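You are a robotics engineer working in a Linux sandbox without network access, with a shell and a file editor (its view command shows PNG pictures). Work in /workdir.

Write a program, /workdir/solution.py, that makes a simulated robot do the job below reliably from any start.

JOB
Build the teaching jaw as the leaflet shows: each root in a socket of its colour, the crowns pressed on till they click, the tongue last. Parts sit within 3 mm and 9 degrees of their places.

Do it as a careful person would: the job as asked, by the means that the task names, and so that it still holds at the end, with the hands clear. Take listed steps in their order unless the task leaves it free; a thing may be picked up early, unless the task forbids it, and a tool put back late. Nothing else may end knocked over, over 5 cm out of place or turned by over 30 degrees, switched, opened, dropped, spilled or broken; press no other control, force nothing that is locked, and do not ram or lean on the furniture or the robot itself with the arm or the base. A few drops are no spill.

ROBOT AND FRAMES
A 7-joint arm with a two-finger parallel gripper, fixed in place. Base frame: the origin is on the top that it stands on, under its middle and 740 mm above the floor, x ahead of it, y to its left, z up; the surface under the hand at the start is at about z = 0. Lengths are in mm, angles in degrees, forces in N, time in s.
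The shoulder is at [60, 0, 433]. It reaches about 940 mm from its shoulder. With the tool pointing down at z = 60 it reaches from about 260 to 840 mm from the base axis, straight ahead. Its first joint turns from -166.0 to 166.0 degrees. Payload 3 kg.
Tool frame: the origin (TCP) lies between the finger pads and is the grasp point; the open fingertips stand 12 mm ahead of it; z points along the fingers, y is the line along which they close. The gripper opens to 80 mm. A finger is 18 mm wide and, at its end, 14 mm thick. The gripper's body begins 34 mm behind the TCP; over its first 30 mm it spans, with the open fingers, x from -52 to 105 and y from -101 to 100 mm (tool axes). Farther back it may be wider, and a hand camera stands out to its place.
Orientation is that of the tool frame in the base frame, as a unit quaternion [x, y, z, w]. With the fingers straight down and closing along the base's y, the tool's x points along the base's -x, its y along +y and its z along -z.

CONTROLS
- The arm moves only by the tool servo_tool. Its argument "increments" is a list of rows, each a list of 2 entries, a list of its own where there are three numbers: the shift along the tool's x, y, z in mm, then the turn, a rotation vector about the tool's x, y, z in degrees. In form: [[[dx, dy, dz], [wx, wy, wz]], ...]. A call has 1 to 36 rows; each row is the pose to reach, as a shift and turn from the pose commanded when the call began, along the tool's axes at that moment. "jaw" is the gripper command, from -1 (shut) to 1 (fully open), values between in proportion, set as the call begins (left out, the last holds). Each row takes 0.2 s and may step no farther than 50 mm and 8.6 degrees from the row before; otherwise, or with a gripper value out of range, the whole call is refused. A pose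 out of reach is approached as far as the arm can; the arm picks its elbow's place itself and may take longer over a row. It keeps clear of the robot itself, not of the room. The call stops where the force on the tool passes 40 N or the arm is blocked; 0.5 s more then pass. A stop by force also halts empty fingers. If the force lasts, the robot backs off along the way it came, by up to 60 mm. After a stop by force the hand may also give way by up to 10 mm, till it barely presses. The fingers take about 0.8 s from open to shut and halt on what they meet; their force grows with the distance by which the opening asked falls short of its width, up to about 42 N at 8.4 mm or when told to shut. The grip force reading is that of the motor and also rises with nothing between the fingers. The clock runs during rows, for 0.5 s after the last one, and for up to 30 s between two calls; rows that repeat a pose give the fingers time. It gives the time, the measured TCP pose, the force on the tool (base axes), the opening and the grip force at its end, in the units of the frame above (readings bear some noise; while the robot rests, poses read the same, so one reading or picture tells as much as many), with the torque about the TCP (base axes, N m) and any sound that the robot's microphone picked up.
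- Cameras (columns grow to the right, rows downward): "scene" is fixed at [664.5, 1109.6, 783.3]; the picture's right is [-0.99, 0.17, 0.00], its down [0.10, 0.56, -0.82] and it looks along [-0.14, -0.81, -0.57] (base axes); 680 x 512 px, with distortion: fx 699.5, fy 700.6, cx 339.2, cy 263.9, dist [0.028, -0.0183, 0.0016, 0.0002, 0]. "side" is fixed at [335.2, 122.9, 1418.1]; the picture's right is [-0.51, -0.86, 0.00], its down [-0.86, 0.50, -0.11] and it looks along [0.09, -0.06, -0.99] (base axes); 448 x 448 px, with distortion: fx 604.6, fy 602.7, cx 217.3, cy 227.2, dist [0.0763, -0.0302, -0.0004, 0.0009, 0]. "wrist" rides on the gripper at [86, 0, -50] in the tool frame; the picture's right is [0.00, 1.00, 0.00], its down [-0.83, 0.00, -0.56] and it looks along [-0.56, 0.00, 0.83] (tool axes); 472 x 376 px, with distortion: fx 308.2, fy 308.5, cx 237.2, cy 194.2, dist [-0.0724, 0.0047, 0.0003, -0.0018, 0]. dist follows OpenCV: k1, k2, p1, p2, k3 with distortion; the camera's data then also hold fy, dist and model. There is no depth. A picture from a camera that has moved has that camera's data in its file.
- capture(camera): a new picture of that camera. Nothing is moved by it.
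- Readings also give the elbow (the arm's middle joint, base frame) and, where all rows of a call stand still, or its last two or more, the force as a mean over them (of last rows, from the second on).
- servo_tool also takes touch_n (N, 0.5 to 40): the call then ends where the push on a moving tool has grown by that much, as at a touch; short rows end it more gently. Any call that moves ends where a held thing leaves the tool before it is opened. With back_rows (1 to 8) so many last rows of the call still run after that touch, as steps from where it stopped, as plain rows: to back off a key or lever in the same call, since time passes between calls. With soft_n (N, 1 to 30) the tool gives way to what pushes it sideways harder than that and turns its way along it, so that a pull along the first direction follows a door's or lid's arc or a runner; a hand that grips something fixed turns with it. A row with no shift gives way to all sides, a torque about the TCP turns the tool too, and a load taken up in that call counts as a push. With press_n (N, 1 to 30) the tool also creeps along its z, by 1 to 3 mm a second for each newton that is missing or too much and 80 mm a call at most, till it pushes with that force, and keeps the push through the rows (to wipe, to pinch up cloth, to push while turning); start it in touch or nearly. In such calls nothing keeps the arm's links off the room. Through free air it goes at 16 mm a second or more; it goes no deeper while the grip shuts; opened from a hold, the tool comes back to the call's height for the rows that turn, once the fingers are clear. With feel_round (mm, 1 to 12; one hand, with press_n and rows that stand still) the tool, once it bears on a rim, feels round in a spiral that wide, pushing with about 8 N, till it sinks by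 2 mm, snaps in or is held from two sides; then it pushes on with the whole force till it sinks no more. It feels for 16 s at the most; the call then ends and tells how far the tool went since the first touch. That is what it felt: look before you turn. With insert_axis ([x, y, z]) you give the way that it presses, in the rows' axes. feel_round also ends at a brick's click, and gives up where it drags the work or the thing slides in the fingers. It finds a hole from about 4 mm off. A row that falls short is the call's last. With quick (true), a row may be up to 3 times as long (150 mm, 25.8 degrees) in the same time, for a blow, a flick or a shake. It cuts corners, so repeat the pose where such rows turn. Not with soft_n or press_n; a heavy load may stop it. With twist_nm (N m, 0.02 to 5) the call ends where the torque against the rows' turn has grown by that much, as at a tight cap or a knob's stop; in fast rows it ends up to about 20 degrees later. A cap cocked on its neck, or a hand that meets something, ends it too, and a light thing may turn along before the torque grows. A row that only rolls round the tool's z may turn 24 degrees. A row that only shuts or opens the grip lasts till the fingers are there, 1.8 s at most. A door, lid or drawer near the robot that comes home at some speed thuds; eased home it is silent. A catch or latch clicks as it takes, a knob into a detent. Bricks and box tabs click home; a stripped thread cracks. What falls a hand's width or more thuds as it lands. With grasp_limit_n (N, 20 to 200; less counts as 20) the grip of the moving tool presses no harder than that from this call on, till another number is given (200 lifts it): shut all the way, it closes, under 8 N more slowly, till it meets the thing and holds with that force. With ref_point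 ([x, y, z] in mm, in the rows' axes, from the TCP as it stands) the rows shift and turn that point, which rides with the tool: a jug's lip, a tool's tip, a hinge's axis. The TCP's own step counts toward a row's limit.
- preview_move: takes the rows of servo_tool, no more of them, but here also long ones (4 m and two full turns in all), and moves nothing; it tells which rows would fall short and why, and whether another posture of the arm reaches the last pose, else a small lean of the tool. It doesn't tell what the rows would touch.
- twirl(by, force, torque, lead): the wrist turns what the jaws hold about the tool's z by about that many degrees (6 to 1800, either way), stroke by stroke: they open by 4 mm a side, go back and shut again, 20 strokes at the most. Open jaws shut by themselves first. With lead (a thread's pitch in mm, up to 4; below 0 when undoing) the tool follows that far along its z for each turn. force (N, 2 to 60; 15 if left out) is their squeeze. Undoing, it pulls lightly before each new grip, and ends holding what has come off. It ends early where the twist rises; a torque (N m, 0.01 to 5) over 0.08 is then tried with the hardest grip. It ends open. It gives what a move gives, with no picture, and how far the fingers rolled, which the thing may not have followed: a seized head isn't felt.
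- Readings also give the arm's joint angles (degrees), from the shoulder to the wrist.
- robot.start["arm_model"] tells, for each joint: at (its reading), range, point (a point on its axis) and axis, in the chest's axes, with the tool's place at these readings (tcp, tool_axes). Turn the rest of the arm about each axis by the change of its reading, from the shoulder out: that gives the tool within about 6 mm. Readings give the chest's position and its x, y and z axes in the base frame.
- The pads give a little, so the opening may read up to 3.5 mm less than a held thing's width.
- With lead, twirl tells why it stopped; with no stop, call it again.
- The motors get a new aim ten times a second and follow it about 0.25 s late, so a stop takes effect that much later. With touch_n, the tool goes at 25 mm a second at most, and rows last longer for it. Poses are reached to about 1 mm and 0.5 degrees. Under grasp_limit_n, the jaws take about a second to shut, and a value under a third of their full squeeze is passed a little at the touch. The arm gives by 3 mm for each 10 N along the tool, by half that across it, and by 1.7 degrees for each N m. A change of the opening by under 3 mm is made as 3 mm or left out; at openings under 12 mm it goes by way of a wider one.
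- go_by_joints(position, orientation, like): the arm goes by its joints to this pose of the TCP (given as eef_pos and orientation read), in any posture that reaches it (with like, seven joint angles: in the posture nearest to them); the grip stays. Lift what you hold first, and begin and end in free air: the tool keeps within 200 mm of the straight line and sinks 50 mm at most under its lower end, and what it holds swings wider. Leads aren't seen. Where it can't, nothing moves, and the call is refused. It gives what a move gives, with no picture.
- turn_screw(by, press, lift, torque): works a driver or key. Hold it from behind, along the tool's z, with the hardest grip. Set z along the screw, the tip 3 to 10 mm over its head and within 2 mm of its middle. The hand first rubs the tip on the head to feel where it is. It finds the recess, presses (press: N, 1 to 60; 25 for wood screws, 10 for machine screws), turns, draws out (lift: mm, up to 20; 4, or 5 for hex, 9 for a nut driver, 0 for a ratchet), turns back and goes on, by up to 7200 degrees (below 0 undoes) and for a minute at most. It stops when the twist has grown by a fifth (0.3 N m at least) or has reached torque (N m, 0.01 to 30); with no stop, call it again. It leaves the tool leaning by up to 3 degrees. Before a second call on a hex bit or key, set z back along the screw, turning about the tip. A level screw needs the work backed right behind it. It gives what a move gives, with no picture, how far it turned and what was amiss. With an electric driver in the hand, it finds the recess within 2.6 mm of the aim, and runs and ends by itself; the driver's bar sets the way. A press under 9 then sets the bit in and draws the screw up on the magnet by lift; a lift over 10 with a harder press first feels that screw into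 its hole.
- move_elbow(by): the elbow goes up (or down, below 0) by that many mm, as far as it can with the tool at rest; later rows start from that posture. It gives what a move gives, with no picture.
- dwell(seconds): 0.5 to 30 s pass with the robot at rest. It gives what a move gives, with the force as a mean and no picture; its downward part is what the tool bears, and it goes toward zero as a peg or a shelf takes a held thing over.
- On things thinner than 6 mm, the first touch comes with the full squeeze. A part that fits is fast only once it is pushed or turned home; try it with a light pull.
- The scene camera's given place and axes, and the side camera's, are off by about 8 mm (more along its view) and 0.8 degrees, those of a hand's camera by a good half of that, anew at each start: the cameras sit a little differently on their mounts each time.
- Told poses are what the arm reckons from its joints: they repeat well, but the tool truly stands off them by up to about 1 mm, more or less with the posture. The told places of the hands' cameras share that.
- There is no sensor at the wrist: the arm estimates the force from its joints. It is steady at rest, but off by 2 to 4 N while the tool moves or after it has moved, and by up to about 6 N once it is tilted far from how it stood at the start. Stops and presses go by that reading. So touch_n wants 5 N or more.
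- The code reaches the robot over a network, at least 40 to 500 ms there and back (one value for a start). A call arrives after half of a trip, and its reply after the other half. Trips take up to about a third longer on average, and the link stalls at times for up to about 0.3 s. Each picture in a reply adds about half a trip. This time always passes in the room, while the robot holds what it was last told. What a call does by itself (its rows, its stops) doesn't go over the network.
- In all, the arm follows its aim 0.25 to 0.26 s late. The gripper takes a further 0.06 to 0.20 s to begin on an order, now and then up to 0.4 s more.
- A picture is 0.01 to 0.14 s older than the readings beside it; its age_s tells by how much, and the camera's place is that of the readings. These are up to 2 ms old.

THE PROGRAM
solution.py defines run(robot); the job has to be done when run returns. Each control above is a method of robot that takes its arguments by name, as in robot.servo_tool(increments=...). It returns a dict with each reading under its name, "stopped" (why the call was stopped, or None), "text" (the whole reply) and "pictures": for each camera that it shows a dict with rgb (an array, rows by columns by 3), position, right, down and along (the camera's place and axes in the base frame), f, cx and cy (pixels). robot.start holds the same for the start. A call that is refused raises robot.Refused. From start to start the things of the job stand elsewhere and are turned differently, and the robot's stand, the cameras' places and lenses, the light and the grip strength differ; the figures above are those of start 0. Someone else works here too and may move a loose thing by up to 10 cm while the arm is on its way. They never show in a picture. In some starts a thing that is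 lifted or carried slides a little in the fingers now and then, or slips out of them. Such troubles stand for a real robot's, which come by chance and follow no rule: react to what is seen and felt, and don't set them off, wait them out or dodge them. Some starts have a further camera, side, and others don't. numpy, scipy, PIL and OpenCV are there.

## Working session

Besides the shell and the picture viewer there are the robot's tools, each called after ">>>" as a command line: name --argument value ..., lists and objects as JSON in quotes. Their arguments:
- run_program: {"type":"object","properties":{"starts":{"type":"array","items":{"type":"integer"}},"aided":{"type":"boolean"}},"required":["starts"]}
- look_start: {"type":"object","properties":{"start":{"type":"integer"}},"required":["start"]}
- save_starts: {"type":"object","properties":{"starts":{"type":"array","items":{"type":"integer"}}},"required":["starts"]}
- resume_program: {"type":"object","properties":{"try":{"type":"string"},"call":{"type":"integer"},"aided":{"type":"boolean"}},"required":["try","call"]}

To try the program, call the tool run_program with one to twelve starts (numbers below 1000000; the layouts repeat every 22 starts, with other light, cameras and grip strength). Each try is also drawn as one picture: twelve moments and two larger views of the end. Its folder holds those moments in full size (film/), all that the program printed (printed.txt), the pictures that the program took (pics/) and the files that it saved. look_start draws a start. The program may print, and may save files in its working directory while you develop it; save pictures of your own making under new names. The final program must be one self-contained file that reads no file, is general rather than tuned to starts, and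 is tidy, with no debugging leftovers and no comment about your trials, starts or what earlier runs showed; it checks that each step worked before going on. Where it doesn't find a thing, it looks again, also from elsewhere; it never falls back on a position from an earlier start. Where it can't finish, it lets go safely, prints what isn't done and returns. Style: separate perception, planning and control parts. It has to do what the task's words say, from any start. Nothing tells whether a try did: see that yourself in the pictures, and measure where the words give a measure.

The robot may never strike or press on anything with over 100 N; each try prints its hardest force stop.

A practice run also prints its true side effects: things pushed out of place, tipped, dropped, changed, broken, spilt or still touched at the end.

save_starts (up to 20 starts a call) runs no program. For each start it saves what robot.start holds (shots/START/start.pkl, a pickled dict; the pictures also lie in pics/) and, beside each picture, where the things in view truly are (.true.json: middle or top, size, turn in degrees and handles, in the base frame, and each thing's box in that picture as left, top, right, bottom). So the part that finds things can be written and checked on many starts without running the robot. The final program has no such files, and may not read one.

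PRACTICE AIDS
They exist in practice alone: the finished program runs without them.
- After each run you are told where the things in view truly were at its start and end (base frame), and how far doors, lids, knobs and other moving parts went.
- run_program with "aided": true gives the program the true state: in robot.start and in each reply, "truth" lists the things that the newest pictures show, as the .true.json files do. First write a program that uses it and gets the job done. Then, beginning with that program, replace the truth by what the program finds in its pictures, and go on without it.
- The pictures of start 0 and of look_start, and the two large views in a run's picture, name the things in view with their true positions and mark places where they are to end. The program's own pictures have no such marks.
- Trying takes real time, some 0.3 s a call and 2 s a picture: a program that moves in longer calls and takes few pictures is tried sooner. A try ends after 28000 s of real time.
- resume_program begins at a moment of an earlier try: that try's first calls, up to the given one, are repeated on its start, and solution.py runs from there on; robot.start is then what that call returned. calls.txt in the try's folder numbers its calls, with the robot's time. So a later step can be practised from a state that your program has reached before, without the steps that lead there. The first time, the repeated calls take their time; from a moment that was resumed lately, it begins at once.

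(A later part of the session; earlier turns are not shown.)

>>> run_program --starts '[48,54,62,63,64,65,66,67,68,69,70,71]' --aided true

```text
start 48: the program ran to its end; ended at 1297 s after 657 calls; force stops 0; side effects: none; picture: runs/023_start48/film.png
truly, at the start (base frame, mm): teaching jaw middle [428.0, -2.0, 22.0], turned -132.0 degrees; model incisor middle [181.0, -108.0, 29.0], turned -136.0 degrees; model incisor middle [221.0, 101.0, 25.0], turned 34.0 degrees; model canine middle [615.0, 258.0, 27.0], turned 178.0 degrees; model premolar middle [727.0, 74.0, 25.0], turned 62.0 degrees; model premolar middle [203.0, 49.0, 25.0], turned -150.0 degrees; model molar stump middle [632.0, 33.0, 20.0], turned -148.0 degrees; model molar middle [345.0, -251.0, 24.0], turned 43.0 degrees; model wisdom tooth middle [707.0, 152.0, 23.0], turned 164.0 degrees; model incisor middle [240.0, 70.0, 25.0], turned 153.0 degrees; model incisor middle [245.0, -285.0, 25.0], turned 61.0 degrees; model canine middle [391.0, -357.0, 27.0], turned 15.0 degrees; model premolar middle [455.0, 322.0, 25.0], turned -153.0 degrees; model premolar stump middle [391.0, -180.0, 20.0], turned 27.0 degrees; model molar middle [443.0, 231.0, 24.0], turned -112.0 degrees; model implant middle [348.0, 143.0, 20.0], turned 90.0 degrees
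truly, at the end (base frame, mm): teaching jaw middle [428.0, -2.0, 22.0], turned -133.0 degrees; model incisor middle [369.0, 66.0, 43.0], turned -140.0 degrees; model incisor middle [355.0, 51.0, 43.0], turned -125.0 degrees; model canine middle [405.0, 81.0, 45.0], turned -177.0 degrees; model premolar middle [348.0, -8.0, 43.0], turned -73.0 degrees; model premolar middle [427.0, 79.0, 43.0], turned 167.0 degrees; model molar stump middle [476.0, 61.0, 38.0], turned 154.0 degrees; model molar middle [506.0, 45.0, 42.0], turned 150.0 degrees; model wisdom tooth middle [533.0, 28.0, 41.0], turned 147.0 degrees; model incisor middle [385.0, 75.0, 43.0], turned -158.0 degrees; model incisor middle [347.0, 34.0, 43.0], turned -108.0 degrees; model canine middle [343.0, 14.0, 45.0], turned -88.0 degrees; model premolar middle [449.0, 72.0, 43.0], turned 160.0 degrees; model premolar stump middle [356.0, -30.0, 38.0], turned -64.0 degrees; model molar middle [369.0, -55.0, 42.0], turned 121.0 degrees; model implant middle [388.0, -84.0, 38.0], turned 125.0 degrees
cpu 429 filled 20 [('Setback', 0), ('JAM', 0), ('NOT HOME', 0), ('THUMB', 0), ('survey', 1)]

start 54: the program ran to its end; ended at 1867 s after 923 calls; force stops 0; side effects: none; picture: runs/023_start54/film.png
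truly, at the start (base frame, mm): teaching jaw middle [479.0, 70.0, 22.0], turned -136.0 degrees; model incisor middle [469.0, -144.0, 25.0], turned 51.0 degrees; model incisor middle [318.0, -18.0, 29.0], turned -49.0 degrees; model canine middle [500.0, 405.0, 27.0], turned -101.0 degrees; model premolar middle [709.0, 319.0, 25.0], turned -155.0 degrees; model premolar middle [284.0, 22.0, 29.0], turned 131.0 degrees; model molar stump middle [276.0, 136.0, 20.0], turned -104.0 degrees; model molar middle [345.0, -132.0, 28.0], turned -49.0 degrees; model wisdom tooth middle [464.0, 329.0, 23.0], turned 16.0 degrees; model incisor middle [426.0, -254.0, 25.0], turned -61.0 degrees; model incisor middle [304.0, -333.0, 25.0], turned -63.0 degrees; model canine middle [373.0, -293.0, 27.0], turned 77.0 degrees; model premolar middle [807.0, 376.0, 25.0], turned 77.0 degrees; model premolar stump middle [427.0, 270.0, 20.0], turned -73.0 degrees; model molar middle [765.0, 284.0, 24.0], turned 42.0 degrees; model implant middle [643.0, 343.0, 20.0], turned 143.0 degrees
truly, at the end (base frame, mm): teaching jaw middle [479.0, 70.0, 22.0], turned -136.0 degrees; model incisor middle [441.0, 151.0, 43.0], turned -159.0 degrees; model incisor middle [400.0, 112.0, 43.0], turned -112.0 degrees; model canine middle [396.0, 92.0, 45.0], turned -92.0 degrees; model premolar middle [505.0, 143.0, 43.0], turned 157.0 degrees; model premolar middle [483.0, 151.0, 43.0], turned 165.0 degrees; model molar stump middle [531.0, 130.0, 38.0], turned 150.0 degrees; model molar middle [417.0, 21.0, 42.0], turned -64.0 degrees; model wisdom tooth middle [452.0, -35.0, 41.0], turned -56.0 degrees; model incisor middle [410.0, 128.0, 43.0], turned -129.0 degrees; model incisor middle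 [424.0, 141.0, 43.0], turned -146.0 degrees; model canine middle [461.0, 154.0, 45.0], turned 179.0 degrees; model premolar middle [398.0, 69.0, 43.0], turned -76.0 degrees; model premolar stump middle [405.0, 47.0, 38.0], turned -70.0 degrees; model molar middle [560.0, 112.0, 42.0], turned -34.0 degrees; model implant middle [435.0, -9.0, 38.0], turned 121.0 degrees
cpu 566 filled 20 [('Setback', 6), ('JAM', 0), ('NOT HOME', 0), ('THUMB', 0), ('survey', 2)]

start 62: the program ran to its end; ended at 3301 s after 1440 calls; force stops 0; side effects: none; picture: runs/023_start62/film.png
truly, at the start (base frame, mm): teaching jaw middle [452.0, 184.0, 22.0], turned -131.0 degrees; model incisor middle [199.0, 75.0, 29.0], turned -129.0 degrees; model incisor middle [302.0, -139.0, 25.0], turned 60.0 degrees; model canine middle [472.0, 423.0, 27.0], turned -125.0 degrees; model premolar middle [752.0, 247.0, 25.0], turned -76.0 degrees; model premolar middle [289.0, 307.0, 25.0], turned 112.0 degrees; model molar stump middle [570.0, 478.0, 20.0], turned 167.0 degrees; model molar middle [320.0, -23.0, 28.0], turned -39.0 degrees; model wisdom tooth middle [681.0, 358.0, 23.0], turned 177.0 degrees; model incisor middle [448.0, -47.0, 25.0], turned 120.0 degrees; model incisor middle [334.0, -111.0, 25.0], turned -141.0 degrees; model canine middle [405.0, -62.0, 27.0], turned -38.0 degrees; model premolar middle [406.0, 406.0, 25.0], turned -158.0 degrees; model premolar stump middle [351.0, 318.0, 20.0], turned 33.0 degrees; model molar middle [673.0, 429.0, 24.0], turned 74.0 degrees; model implant middle [398.0, 473.0, 20.0], turned 114.0 degrees
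truly, at the end (base frame, mm): teaching jaw middle [452.0, 184.0, 22.0], turned -131.0 degrees; model incisor middle [378.0, 235.0, 43.0], turned -123.0 degrees; model incisor middle [390.0, 250.0, 43.0], turned -139.0 degrees; model canine middle [427.0, 266.0, 45.0], turned -174.0 degrees; model premolar middle [372.0, 175.0, 43.0], turned -72.0 degrees; model premolar middle [449.0, 265.0, 43.0], turned 170.0 degrees; model molar stump middle [498.0, 248.0, 38.0], turned 156.0 degrees; model molar middle [529.0, 233.0, 42.0], turned -29.0 degrees; model wisdom tooth middle [435.0, 76.0, 41.0], turned 129.0 degrees; model incisor middle [407.0, 260.0, 43.0], turned -155.0 degrees; model incisor middle [370.0, 218.0, 43.0], turned -105.0 degrees; model canine middle [367.0, 197.0, 45.0], turned -87.0 degrees; model premolar middle [472.0, 259.0, 43.0], turned 162.0 degrees; model premolar stump middle [381.0, 154.0, 38.0], turned -63.0 degrees; model molar middle [395.0, 129.0, 42.0], turned 123.0 degrees; model implant middle [415.0, 101.0, 38.0], turned 127.0 degrees
^^^^^^^^^^^^^^^^^^^^^^^^^
  File "solution.py", line 2412, in g
    if o['clock'] > 3300 and not _STATE.get('aborted'): _STATE['aborted'] = 1; raise KeyError('DEV ABORT')
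                                                                               ^^^^^^^^^^^^^^^^^^^^^^^^^^^
KeyError: 'DEV ABORT'

cpu 1598 filled 18 [('Setback', 29), ('JAM', 0), ('NOT HOME', 0), ('THUMB', 1), ('survey', 4)]

start 63: the program ran to its end; ended at 2429 s after 1086 calls; force stops 0; side effects: none; picture: runs/023_start63/film.png
truly, at the start (base frame, mm): teaching jaw middle [474.0, 122.0, 22.0], turned -135.0 degrees; model incisor middle [341.0, -216.0, 25.0], turned -51.0 degrees; model incisor middle [371.0, 276.0, 25.0], turned -42.0 degrees; model canine middle [526.0, 419.0, 27.0], turned -139.0 degrees; model premolar middle [740.0, 232.0, 25.0], turned -20.0 degrees; model premolar middle [235.0, 212.0, 25.0], turned -64.0 degrees; model molar stump middle [810.0, 262.0, 20.0], turned -179.0 degrees; model molar middle [365.0, -78.0, 28.0], turned -45.0 degrees; model wisdom tooth middle [411.0, 390.0, 23.0], turned 133.0 degrees; model incisor middle [308.0, -106.0, 25.0], turned -32.0 degrees; model incisor middle [315.0, 233.0, 25.0], turned -35.0 degrees; model canine middle [419.0, -168.0, 27.0], turned 20.0 degrees; model premolar middle [666.0, 402.0, 25.0], turned -125.0 degrees; model premolar stump middle [186.0, -146.0, 20.0], turned -145.0 degrees; model molar middle [861.0, 140.0, 24.0], turned 32.0 degrees; model implant middle [425.0, 314.0, 20.0], turned 58.0 degrees
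truly, at the end (base frame, mm): teaching jaw middle [474.0, 122.0, 22.0], turned -135.0 degrees; model incisor middle [404.0, 178.0, 43.0], turned -129.0 degrees; model incisor middle [434.0, 201.0, 43.0], turned -157.0 degrees; model canine middle [454.0, 206.0, 45.0], turned -178.0 degrees; model premolar middle [477.0, 203.0, 43.0], turned -14.0 degrees; model premolar middle [499.0, 195.0, 43.0], turned 158.0 degrees; model molar stump middle [525.0, 183.0, 38.0], turned 152.0 degrees; model molar middle [554.0, 165.0, 42.0], turned -33.0 degrees; model wisdom tooth middle [580.0, 147.0, 41.0], turned 145.0 degrees; model incisor middle [417.0, 192.0, 43.0], turned -143.0 degrees; model incisor middle [394.0, 162.0, 43.0], turned -111.0 degrees; model canine middle [391.0, 141.0, 45.0], turned -91.0 degrees; model premolar middle [394.0, 119.0, 43.0], turned -75.0 degrees; model premolar stump middle [401.0, 97.0, 38.0], turned -67.0 degrees; model molar middle [414.0, 71.0, 42.0], turned 119.0 degrees; model implant middle [431.0, 42.0, 38.0], turned 123.0 degrees
cpu 1188 filled 20 [('Setback', 12), ('JAM', 0), ('NOT HOME', 0), ('THUMB', 0), ('survey', 2)]

start 64: the program ran to its end; ended at 1613 s after 839 calls; force stops 1, the hardest at 54 N; side effects: none; picture: runs/023_start64/film.png
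truly, at the start (base frame, mm): teaching jaw middle [418.0, 153.0, 22.0], turned -133.0 degrees; model incisor middle [345.0, -160.0, 25.0], turned 143.0 degrees; model incisor middle [223.0, 199.0, 25.0], turned -65.0 degrees; model canine middle [518.0, 293.0, 32.0], turned -117.0 degrees; model premolar middle [671.0, 325.0, 25.0], turned -152.0 degrees; model premolar middle [172.0, 206.0, 25.0], turned 140.0 degrees; model molar stump middle [362.0, 358.0, 20.0], turned -104.0 degrees; model molar middle [294.0, -78.0, 28.0], turned -45.0 degrees; model wisdom tooth middle [804.0, 386.0, 23.0], turned 38.0 degrees; model incisor middle [269.0, 90.0, 25.0], turned -141.0 degrees; model incisor middle [392.0, -31.0, 25.0], turned 139.0 degrees; model canine middle [321.0, 45.0, 8.0], turned -41.0 degrees; model premolar middle [633.0, 377.0, 25.0], turned 7.0 degrees; model premolar stump middle [291.0, 308.0, 20.0], turned -151.0 degrees; model molar middle [744.0, 230.0, 24.0], turned 148.0 degrees; model implant middle [410.0, 391.0, 20.0], turned -107.0 degrees
truly, at the end (base frame, mm): teaching jaw middle [418.0, 153.0, 22.0], turned -133.0 degrees; model incisor middle [337.0, 190.0, 43.0], turned -110.0 degrees; model incisor middle [375.0, 231.0, 43.0], turned -157.0 degrees; model canine middle [395.0, 236.0, 45.0], turned -178.0 degrees; model premolar middle [337.0, 147.0, 43.0], turned 106.0 degrees; model premolar middle [440.0, 227.0, 43.0], turned 161.0 degrees; model molar stump middle [466.0, 215.0, 38.0], turned 153.0 degrees; model molar middle [496.0, 199.0, 42.0], turned -31.0 degrees; model wisdom tooth middle [523.0, 182.0, 41.0], turned 147.0 degrees; model incisor middle [345.0, 207.0, 43.0], turned -125.0 degrees; model incisor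 middle [358.0, 221.0, 43.0], turned -140.0 degrees; model canine middle [333.0, 169.0, 45.0], turned -90.0 degrees; model premolar middle [417.0, 234.0, 43.0], turned -12.0 degrees; model premolar stump middle [346.0, 126.0, 38.0], turned 115.0 degrees; model molar middle [359.0, 100.0, 42.0], turned 121.0 degrees; model implant middle [378.0, 72.0, 38.0], turned 125.0 degrees
cpu 809 filled 20 [('Setback', 1), ('JAM', 0), ('NOT HOME', 0), ('THUMB', 2), ('survey', 1)]

start 65: the program ran to its end; ended at 1593 s after 706 calls; force stops 0; side effects: none; picture: runs/023_start65/film.png
truly, at the start (base frame, mm): teaching jaw middle [497.0, 149.0, 22.0], turned -137.0 degrees; model incisor middle [223.0, -34.0, 25.0], turned 77.0 degrees; model incisor middle [456.0, -30.0, 25.0], turned -35.0 degrees; model canine middle [533.0, 477.0, 27.0], turned 132.0 degrees; model premolar middle [800.0, 320.0, 25.0], turned -125.0 degrees; model premolar middle [197.0, 87.0, 29.0], turned 148.0 degrees; model molar stump middle [552.0, 330.0, 24.0], turned -135.0 degrees; model molar middle [311.0, 300.0, 24.0], turned -113.0 degrees; model wisdom tooth middle [391.0, 434.0, 23.0], turned -157.0 degrees; model incisor middle [297.0, 120.0, 25.0], turned -179.0 degrees; model incisor middle [440.0, -132.0, 25.0], turned 38.0 degrees; model canine middle [417.0, -71.0, 27.0], turned 20.0 degrees; model premolar middle [705.0, 352.0, 25.0], turned 24.0 degrees; model premolar stump middle [374.0, 44.0, 20.0], turned 17.0 degrees; model molar middle [762.0, 435.0, 24.0], turned -91.0 degrees; model implant middle [489.0, 439.0, 20.0], turned 65.0 degrees
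truly, at the end (base frame, mm): teaching jaw middle [507.0, 120.0, 22.0], turned -136.0 degrees; model incisor middle [452.0, 191.0, 43.0], turned -143.0 degrees; model incisor middle [428.0, 162.0, 43.0], turned -112.0 degrees; model canine middle [489.0, 205.0, 45.0], turned -180.0 degrees; model premolar middle [533.0, 193.0, 43.0], turned -24.0 degrees; model premolar middle [426.0, 119.0, 43.0], turned 102.0 degrees; model molar stump middle [559.0, 180.0, 38.0], turned 150.0 degrees; model molar middle [588.0, 162.0, 42.0], turned 146.0 degrees; model wisdom tooth middle [479.0, 15.0, 41.0], turned 124.0 degrees; model incisor middle [469.0, 201.0, 43.0], turned -163.0 degrees; model incisor middle [438.0, 178.0, 43.0], turned -129.0 degrees; model canine middle [424.0, 142.0, 45.0], turned -93.0 degrees; model premolar middle [511.0, 201.0, 43.0], turned -16.0 degrees; model premolar stump middle [433.0, 98.0, 38.0], turned -69.0 degrees; model molar middle [445.0, 71.0, 42.0], turned 117.0 degrees; model implant middle [462.0, 42.0, 38.0], turned -58.0 degrees
cpu 453 filled 20 [('Setback', 1), ('JAM', 0), ('NOT HOME', 0), ('THUMB', 1), ('survey', 1)]

start 66: the program ran to its end; ended at 1367 s after 728 calls; force stops 0; side effects: none; picture: runs/023_start66/film.png
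truly, at the start (base frame, mm): teaching jaw middle [424.0, 60.0, 22.0], turned -134.0 degrees; model incisor middle [314.0, -40.0, 25.0], turned 94.0 degrees; model incisor middle [360.0, -338.0, 25.0], turned 36.0 degrees; model canine middle [476.0, 341.0, 27.0], turned -19.0 degrees; model premolar middle [663.0, 98.0, 25.0], turned -106.0 degrees; model premolar middle [279.0, 224.0, 25.0], turned 128.0 degrees; model molar stump middle [555.0, 426.0, 20.0], turned 6.0 degrees; model molar middle [398.0, -149.0, 24.0], turned 131.0 degrees; model wisdom tooth middle [308.0, 270.0, 23.0], turned -69.0 degrees; model incisor middle [249.0, -204.0, 25.0], turned -38.0 degrees; model incisor middle [257.0, -112.0, 29.0], turned 135.0 degrees; model canine middle [332.0, -110.0, 31.0], turned -135.0 degrees; model premolar middle [770.0, 141.0, 25.0], turned -143.0 degrees; model premolar stump middle [234.0, 135.0, 20.0], turned -180.0 degrees; model molar middle [588.0, 139.0, 28.0], turned 43.0 degrees; model implant middle [590.0, 306.0, 20.0], turned 26.0 degrees
truly, at the end (base frame, mm): teaching jaw middle [424.0, 60.0, 22.0], turned -134.0 degrees; model incisor middle [383.0, 139.0, 43.0], turned -159.0 degrees; model incisor middle [344.0, 99.0, 43.0], turned -110.0 degrees; model canine middle [340.0, 79.0, 45.0], turned -91.0 degrees; model premolar middle [448.0, 133.0, 43.0], turned -22.0 degrees; model premolar middle [426.0, 141.0, 43.0], turned 166.0 degrees; model molar stump middle [474.0, 121.0, 38.0], turned -28.0 degrees; model molar middle [364.0, 9.0, 42.0], turned -61.0 degrees; model wisdom tooth middle [530.0, 86.0, 41.0], turned -35.0 degrees; model incisor middle [353.0, 116.0, 43.0], turned -128.0 degrees; model incisor middle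 [366.0, 129.0, 43.0], turned -142.0 degrees; model canine middle [403.0, 143.0, 45.0], turned -178.0 degrees; model premolar middle [343.0, 56.0, 43.0], turned -75.0 degrees; model premolar stump middle [351.0, 35.0, 38.0], turned 113.0 degrees; model molar middle [503.0, 104.0, 42.0], turned -32.0 degrees; model implant middle [382.0, -20.0, 38.0], turned -57.0 degrees
cpu 519 filled 20 [('Setback', 3), ('JAM', 0), ('NOT HOME', 0), ('THUMB', 0), ('survey', 1)]

start 67: the program ran to its end; ended at 1129 s after 609 calls; force stops 0; side effects: none; picture: runs/023_start67/film.png
truly, at the start (base frame, mm): teaching jaw middle [423.0, 5.0, 22.0], turned -139.0 degrees; model incisor middle [164.0, -94.0, 29.0], turned -136.0 degrees; model incisor middle [234.0, 128.0, 25.0], turned -47.0 degrees; model canine middle [632.0, 315.0, 27.0], turned 96.0 degrees; model premolar middle [382.0, 257.0, 25.0], turned -145.0 degrees; model premolar middle [260.0, 157.0, 25.0], turned -141.0 degrees; model molar stump middle [354.0, 211.0, 20.0], turned -155.0 degrees; model molar middle [272.0, -206.0, 28.0], turned -46.0 degrees; model wisdom tooth middle [580.0, 301.0, 23.0], turned -45.0 degrees; model incisor middle [211.0, -329.0, 25.0], turned -39.0 degrees; model incisor middle [312.0, -110.0, 25.0], turned 6.0 degrees; model canine middle [314.0, -336.0, 27.0], turned -70.0 degrees; model premolar middle [789.0, 88.0, 25.0], turned 40.0 degrees; model premolar stump middle [336.0, -226.0, 20.0], turned 52.0 degrees; model molar middle [705.0, 149.0, 24.0], turned 108.0 degrees; model implant middle [668.0, 202.0, 20.0], turned 54.0 degrees
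truly, at the end (base frame, mm): teaching jaw middle [423.0, 5.0, 22.0], turned -139.0 degrees; model incisor middle [357.0, 66.0, 43.0], turned -132.0 degrees; model incisor middle [346.0, 51.0, 43.0], turned -115.0 degrees; model canine middle [409.0, 90.0, 45.0], turned 177.0 degrees; model premolar middle [453.0, 77.0, 43.0], turned 153.0 degrees; model premolar middle [431.0, 86.0, 43.0], turned 162.0 degrees; model molar stump middle [477.0, 62.0, 38.0], turned 147.0 degrees; model molar middle [505.0, 42.0, 42.0], turned -37.0 degrees; model wisdom tooth middle [530.0, 23.0, 41.0], turned -39.0 degrees; model incisor middle [371.0, 79.0, 43.0], turned -147.0 degrees; model incisor middle [389.0, 87.0, 43.0], turned -163.0 degrees; model canine middle [341.0, 31.0, 45.0], turned -96.0 degrees; model premolar middle [342.0, 8.0, 43.0], turned 100.0 degrees; model premolar stump middle [348.0, -14.0, 38.0], turned 107.0 degrees; model molar middle [359.0, -41.0, 42.0], turned 114.0 degrees; model implant middle [374.0, -72.0, 38.0], turned 119.0 degrees
cpu 315 filled 20 [('Setback', 0), ('JAM', 0), ('NOT HOME', 0), ('THUMB', 0), ('survey', 1)]

start 68: the program ran to its end; ended at 1432 s after 713 calls; force stops 0; side effects: none; picture: runs/023_start68/film.png
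truly, at the start (base frame, mm): teaching jaw middle [445.0, 178.0, 22.0], turned -135.0 degrees; model incisor middle [311.0, 105.0, 25.0], turned 9.0 degrees; model incisor middle [279.0, 75.0, 29.0], turned -44.0 degrees; model canine middle [706.0, 351.0, 27.0], turned 43.0 degrees; model premolar middle [408.0, 386.0, 25.0], turned -109.0 degrees; model premolar middle [277.0, 229.0, 25.0], turned 113.0 degrees; model molar stump middle [762.0, 320.0, 20.0], turned 142.0 degrees; model molar middle [369.0, -77.0, 24.0], turned -143.0 degrees; model wisdom tooth middle [275.0, 294.0, 23.0], turned 144.0 degrees; model incisor middle [241.0, 36.0, 29.0], turned 46.0 degrees; model incisor middle [405.0, -31.0, 25.0], turned -122.0 degrees; model canine middle [318.0, -147.0, 27.0], turned -97.0 degrees; model premolar middle [330.0, 316.0, 25.0], turned -146.0 degrees; model premolar stump middle [316.0, 39.0, 24.0], turned -134.0 degrees; model molar middle [791.0, 405.0, 24.0], turned -148.0 degrees; model implant middle [676.0, 391.0, 20.0], turned -133.0 degrees
truly, at the end (base frame, mm): teaching jaw middle [445.0, 178.0, 22.0], turned -135.0 degrees; model incisor middle [388.0, 248.0, 43.0], turned -143.0 degrees; model incisor middle [365.0, 218.0, 43.0], turned -111.0 degrees; model canine middle [361.0, 197.0, 45.0], turned -91.0 degrees; model premolar middle [469.0, 251.0, 43.0], turned 157.0 degrees; model premolar middle [364.0, 175.0, 43.0], turned 104.0 degrees; model molar stump middle [495.0, 238.0, 38.0], turned 151.0 degrees; model molar middle [384.0, 127.0, 42.0], turned 119.0 degrees; model wisdom tooth middle [551.0, 203.0, 41.0], turned 145.0 degrees; model incisor middle [405.0, 257.0, 43.0], turned -158.0 degrees; model incisor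 middle [375.0, 234.0, 43.0], turned -129.0 degrees; model canine middle [425.0, 261.0, 45.0], turned -179.0 degrees; model premolar middle [447.0, 259.0, 43.0], turned 166.0 degrees; model premolar stump middle [371.0, 153.0, 38.0], turned 113.0 degrees; model molar middle [525.0, 221.0, 42.0], turned -33.0 degrees; model implant middle [402.0, 98.0, 38.0], turned 123.0 degrees
cpu 411 filled 20 [('Setback', 0), ('JAM', 0), ('NOT HOME', 0), ('THUMB', 1), ('survey', 1)]

start 69: the program ran to its end; ended at 1250 s after 643 calls; force stops 0; side effects: none; picture: runs/023_start69/film.png
truly, at the start (base frame, mm): teaching jaw middle [423.0, 7.0, 22.0], turned -132.0 degrees; model incisor middle [229.0, -91.0, 29.0], turned -34.0 degrees; model incisor middle [290.0, -258.0, 25.0], turned 25.0 degrees; model canine middle [781.0, 175.0, 27.0], turned -90.0 degrees; model premolar middle [737.0, 87.0, 25.0], turned 52.0 degrees; model premolar middle [234.0, 44.0, 25.0], turned 27.0 degrees; model molar stump middle [232.0, 134.0, 20.0], turned -139.0 degrees; model molar middle [375.0, -196.0, 24.0], turned -15.0 degrees; model wisdom tooth middle [692.0, 229.0, 23.0], turned -69.0 degrees; model incisor middle [193.0, -130.0, 29.0], turned 48.0 degrees; model incisor middle [232.0, -30.0, 25.0], turned -178.0 degrees; model canine middle [114.0, -314.0, 27.0], turned 177.0 degrees; model premolar middle [564.0, 332.0, 25.0], turned 43.0 degrees; model premolar stump middle [369.0, -354.0, 20.0], turned -169.0 degrees; model molar middle [363.0, 268.0, 24.0], turned 73.0 degrees; model implant middle [387.0, 207.0, 20.0], turned 37.0 degrees
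truly, at the end (base frame, mm): teaching jaw middle [423.0, 7.0, 22.0], turned -132.0 degrees; model incisor middle [342.0, 43.0, 43.0], turned -108.0 degrees; model incisor middle [350.0, 60.0, 43.0], turned -125.0 degrees; model canine middle [338.0, 22.0, 45.0], turned -89.0 degrees; model premolar middle [342.0, 0.0, 43.0], turned -73.0 degrees; model premolar middle [422.0, 87.0, 43.0], turned -11.0 degrees; model molar stump middle [470.0, 70.0, 38.0], turned 154.0 degrees; model molar middle [500.0, 54.0, 42.0], turned -30.0 degrees; model wisdom tooth middle [403.0, -101.0, 41.0], turned -52.0 degrees; model incisor middle [363.0, 74.0, 43.0], turned -140.0 degrees; model incisor middle [379.0, 84.0, 43.0], turned -156.0 degrees; model canine middle [399.0, 89.0, 45.0], turned -176.0 degrees; model premolar middle [444.0, 81.0, 43.0], turned -20.0 degrees; model premolar stump middle [351.0, -21.0, 38.0], turned -64.0 degrees; model molar middle [364.0, -47.0, 42.0], turned 121.0 degrees; model implant middle [384.0, -75.0, 38.0], turned -54.0 degrees
cpu 351 filled 20 [('Setback', 0), ('JAM', 0), ('NOT HOME', 0), ('THUMB', 0), ('survey', 1)]

start 70: the program ran to its end; ended at 1470 s after 645 calls; force stops 0; side effects: none; picture: runs/023_start70/film.png
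truly, at the start (base frame, mm): teaching jaw middle [428.0, -2.0, 22.0], turned -132.0 degrees; model incisor middle [181.0, -108.0, 29.0], turned -136.0 degrees; model incisor middle [221.0, 101.0, 25.0], turned 34.0 degrees; model canine middle [615.0, 258.0, 27.0], turned 178.0 degrees; model premolar middle [727.0, 74.0, 25.0], turned 62.0 degrees; model premolar middle [203.0, 49.0, 25.0], turned -150.0 degrees; model molar stump middle [632.0, 33.0, 20.0], turned -148.0 degrees; model molar middle [345.0, -251.0, 24.0], turned 43.0 degrees; model wisdom tooth middle [707.0, 152.0, 23.0], turned 164.0 degrees; model incisor middle [240.0, 70.0, 25.0], turned 153.0 degrees; model incisor middle [245.0, -285.0, 25.0], turned 61.0 degrees; model canine middle [391.0, -357.0, 27.0], turned 15.0 degrees; model premolar middle [455.0, 322.0, 25.0], turned -153.0 degrees; model premolar stump middle [391.0, -180.0, 20.0], turned 27.0 degrees; model molar middle [443.0, 231.0, 24.0], turned -112.0 degrees; model implant middle [348.0, 143.0, 20.0], turned 90.0 degrees
truly, at the end (base frame, mm): teaching jaw middle [428.0, -2.0, 22.0], turned -132.0 degrees; model incisor middle [369.0, 66.0, 43.0], turned -140.0 degrees; model incisor middle [356.0, 52.0, 43.0], turned -125.0 degrees; model canine middle [405.0, 81.0, 45.0], turned -176.0 degrees; model premolar middle [348.0, -8.0, 43.0], turned -73.0 degrees; model premolar middle [428.0, 80.0, 43.0], turned 169.0 degrees; model molar stump middle [476.0, 61.0, 38.0], turned 154.0 degrees; model molar middle [506.0, 45.0, 42.0], turned 150.0 degrees; model wisdom tooth middle [533.0, 29.0, 41.0], turned 147.0 degrees; model incisor middle [385.0, 76.0, 43.0], turned -157.0 degrees; model incisor middle [347.0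, 35.0, 43.0], turned -108.0 degrees; model canine middle [344.0, 14.0, 45.0], turned -91.0 degrees; model premolar middle [450.0, 73.0, 43.0], turned 160.0 degrees; model molar middle [370.0, -55.0, 42.0], turned -59.0 degrees; model implant middle [389.0, -83.0, 38.0], turned -54.0 degrees; model wisdom tooth middle [408.0, -109.0, 41.0], turned 128.0 degrees
cpu 357 filled 20 [('Setback', 0), ('JAM', 0), ('NOT HOME', 0), ('THUMB', 0), ('survey', 1)]

start 71: the program ran to its end; ended at 1194 s after 660 calls; force stops 0; side effects: none; picture: runs/023_start71/film.png
truly, at the start (base frame, mm): teaching jaw middle [483.0, 66.0, 22.0], turned -136.0 degrees; model incisor middle [329.0, 228.0, 25.0], turned -114.0 degrees; model incisor middle [445.0, -84.0, 16.0], turned 111.0 degrees; model canine middle [579.0, 375.0, 27.0], turned 102.0 degrees; model premolar middle [461.0, 428.0, 25.0], turned 166.0 degrees; model premolar middle [307.0, 169.0, 25.0], turned -164.0 degrees; model molar stump middle [811.0, 389.0, 20.0], turned -153.0 degrees; model molar middle [283.0, -180.0, 24.0], turned -150.0 degrees; model wisdom tooth middle [621.0, 445.0, 23.0], turned 170.0 degrees; model incisor middle [322.0, -245.0, 25.0], turned -95.0 degrees; model incisor middle [273.0, 146.0, 25.0], turned -39.0 degrees; model canine middle [439.0, 259.0, 27.0], turned -111.0 degrees; model premolar middle [400.0, 295.0, 25.0], turned 158.0 degrees; model premolar stump middle [414.0, -196.0, 20.0], turned 98.0 degrees; model molar middle [731.0, 324.0, 24.0], turned -5.0 degrees; model implant middle [849.0, 164.0, 20.0], turned -10.0 degrees
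truly, at the end (base frame, mm): teaching jaw middle [483.0, 66.0, 22.0], turned -136.0 degrees; model incisor middle [444.0, 147.0, 43.0], turned -161.0 degrees; model incisor middle [404.0, 107.0, 43.0], turned -111.0 degrees; model canine middle [464.0, 150.0, 45.0], turned -179.0 degrees; model premolar middle [508.0, 140.0, 43.0], turned 156.0 degrees; model premolar middle [486.0, 147.0, 43.0], turned 165.0 degrees; model molar stump middle [534.0, 127.0, 38.0], turned -29.0 degrees; model molar middle [421.0, 16.0, 42.0], turned -62.0 degrees; model wisdom tooth middle [456.0, -40.0, 41.0], turned 124.0 degrees; model incisor middle [413.0, 124.0, 43.0], turned -129.0 degrees; model incisor middle [427.0, 137.0, 43.0], turned -143.0 degrees; model canine middle [399.0, 87.0, 45.0], turned -92.0 degrees; model premolar middle [402.0, 65.0, 43.0], turned 103.0 degrees; model premolar stump middle [409.0, 43.0, 38.0], turned 112.0 degrees; model molar middle [563.0, 109.0, 42.0], turned -34.0 degrees; model implant middle [438.0, -12.0, 38.0], turned -58.0 degrees
cpu 324 filled 20 [('Setback', 0), ('JAM', 0), ('NOT HOME', 0), ('THUMB', 0), ('survey', 1)]
```

```bash
cd /workdir && wc -l src/* && ls runs | tail -15
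```

```text
    85 src/00_head.py
   200 src/10_shapes.py
   152 src/20_view.py
   140 src/21_fit.py
    92 src/22_find.py
   337 src/23_parts.py
   182 src/24_scene.py
    85 src/30_kin.py
   161 src/31_plan.py
   334 src/32_grasp.py
   113 src/40_arm.py
   507 src/50_job.py
  2388 total
022_start59
022_start60
022_start61
023_start48
023_start54
023_start62
023_start63
023_start64
023_start65
023_start66
023_start67
023_start68
023_start69
023_start70
023_start71
```

```bash
cd /workdir && wc -l runs/023_start62/out.txt && grep -nE "Setback|JAM|NOT HOME|NO ROUTE|STOPPED|THUMB|DRAG|survey" runs/023_start62/out.txt | cut -c1-220 | head -60
```

```text
524 runs/023_start62/out.txt
1:[54 p27 t77] survey [] ['leaflet', 'tray', 'tray', 'glove box', 'jar'] 0.41
5:[67 p30 t149]    STOPPED True
6:[67 p30 t149] Setback: the arm finds no way to the incisor.
38:[149 p51 t316]    STOPPED True
39:[149 p51 t316] Setback: the arm finds no way to the incisor.
46:[172 p56 t384] Setback: the incisor slipped out of the fingers.
215:[597 p159 t1220]    THUMB True [0.2 0.9 1.8]
231:[660 p174 t1328] Setback: the steel crown isn't where it was.
234:[677 p181 t1355] Setback: the steel crown isn't where it was.
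238:[694 p188 t1384] Setback: the steel crown isn't where it was.
244:[710 p195 t1428] Setback: the steel crown isn't where it was.
256:[741 p210 t1531] Setback: the steel crown isn't where it was.
261:[756 p217 t1581] Setback: the steel crown isn't where it was.
267:[771 p224 t1620] Setback: what looks like the steel crown may be something else.
269:[778 p227 t1643] Setback: the steel crown isn't where it was.
278:[808 p240 t1718] Setback: what looks like the steel crown may be something else.
280:[816 p243 t1739] Setback: the steel crown isn't where it was.
298:[882 p275 t1858] survey [] ['leaflet', 'tray', 'tray', 'jar'] 0.41
303:[897 p282 t1924] Setback: the steel crown isn't where it was.
311:[926 p295 t1988] Setback: the steel crown isn't where it was.
317:[942 p302 t2040] Setback: the steel crown isn't where it was.
325:[963 p312 t2079] Setback: what looks like the steel crown may be something else.
340:[1004 p331 t2210] Setback: the steel crown isn't where it was.
352:[1039 p348 t2313] Setback: the steel crown isn't where it was.
379:[1124 p384 t2533] Setback: the hand met something on its way down to the steel crown.
397:[1193 p416 t2643] survey [] ['leaflet', 'tray', 'tray', 'glove box', 'jar'] 0.42
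399:[1199 p419 t2680] Setback: the steel crown isn't where it was.
405:[1214 p426 t2725] Setback: the steel crown isn't where it was.
413:[1235 p434 t2799] Setback: the hand met something on its way down to the steel crown.
419:[1252 p441 t2846] Setback: the steel crown isn't where it was.
424:[1267 p448 t2894] Setback: the steel crown isn't where it was.
430:[1282 p455 t2950] Setback: the steel crown isn't where it was.
438:[1305 p466 t3016] Setback: the steel crown isn't where it was.
456:[1370 p498 t3125] survey [] ['leaflet', 'tray', 'tray', 'jar'] 0.43
461:[1385 p505 t3191] Setback: the steel crown isn't where it was.
469:[1415 p518 t3248] Setback: the steel crown isn't where it was.
```

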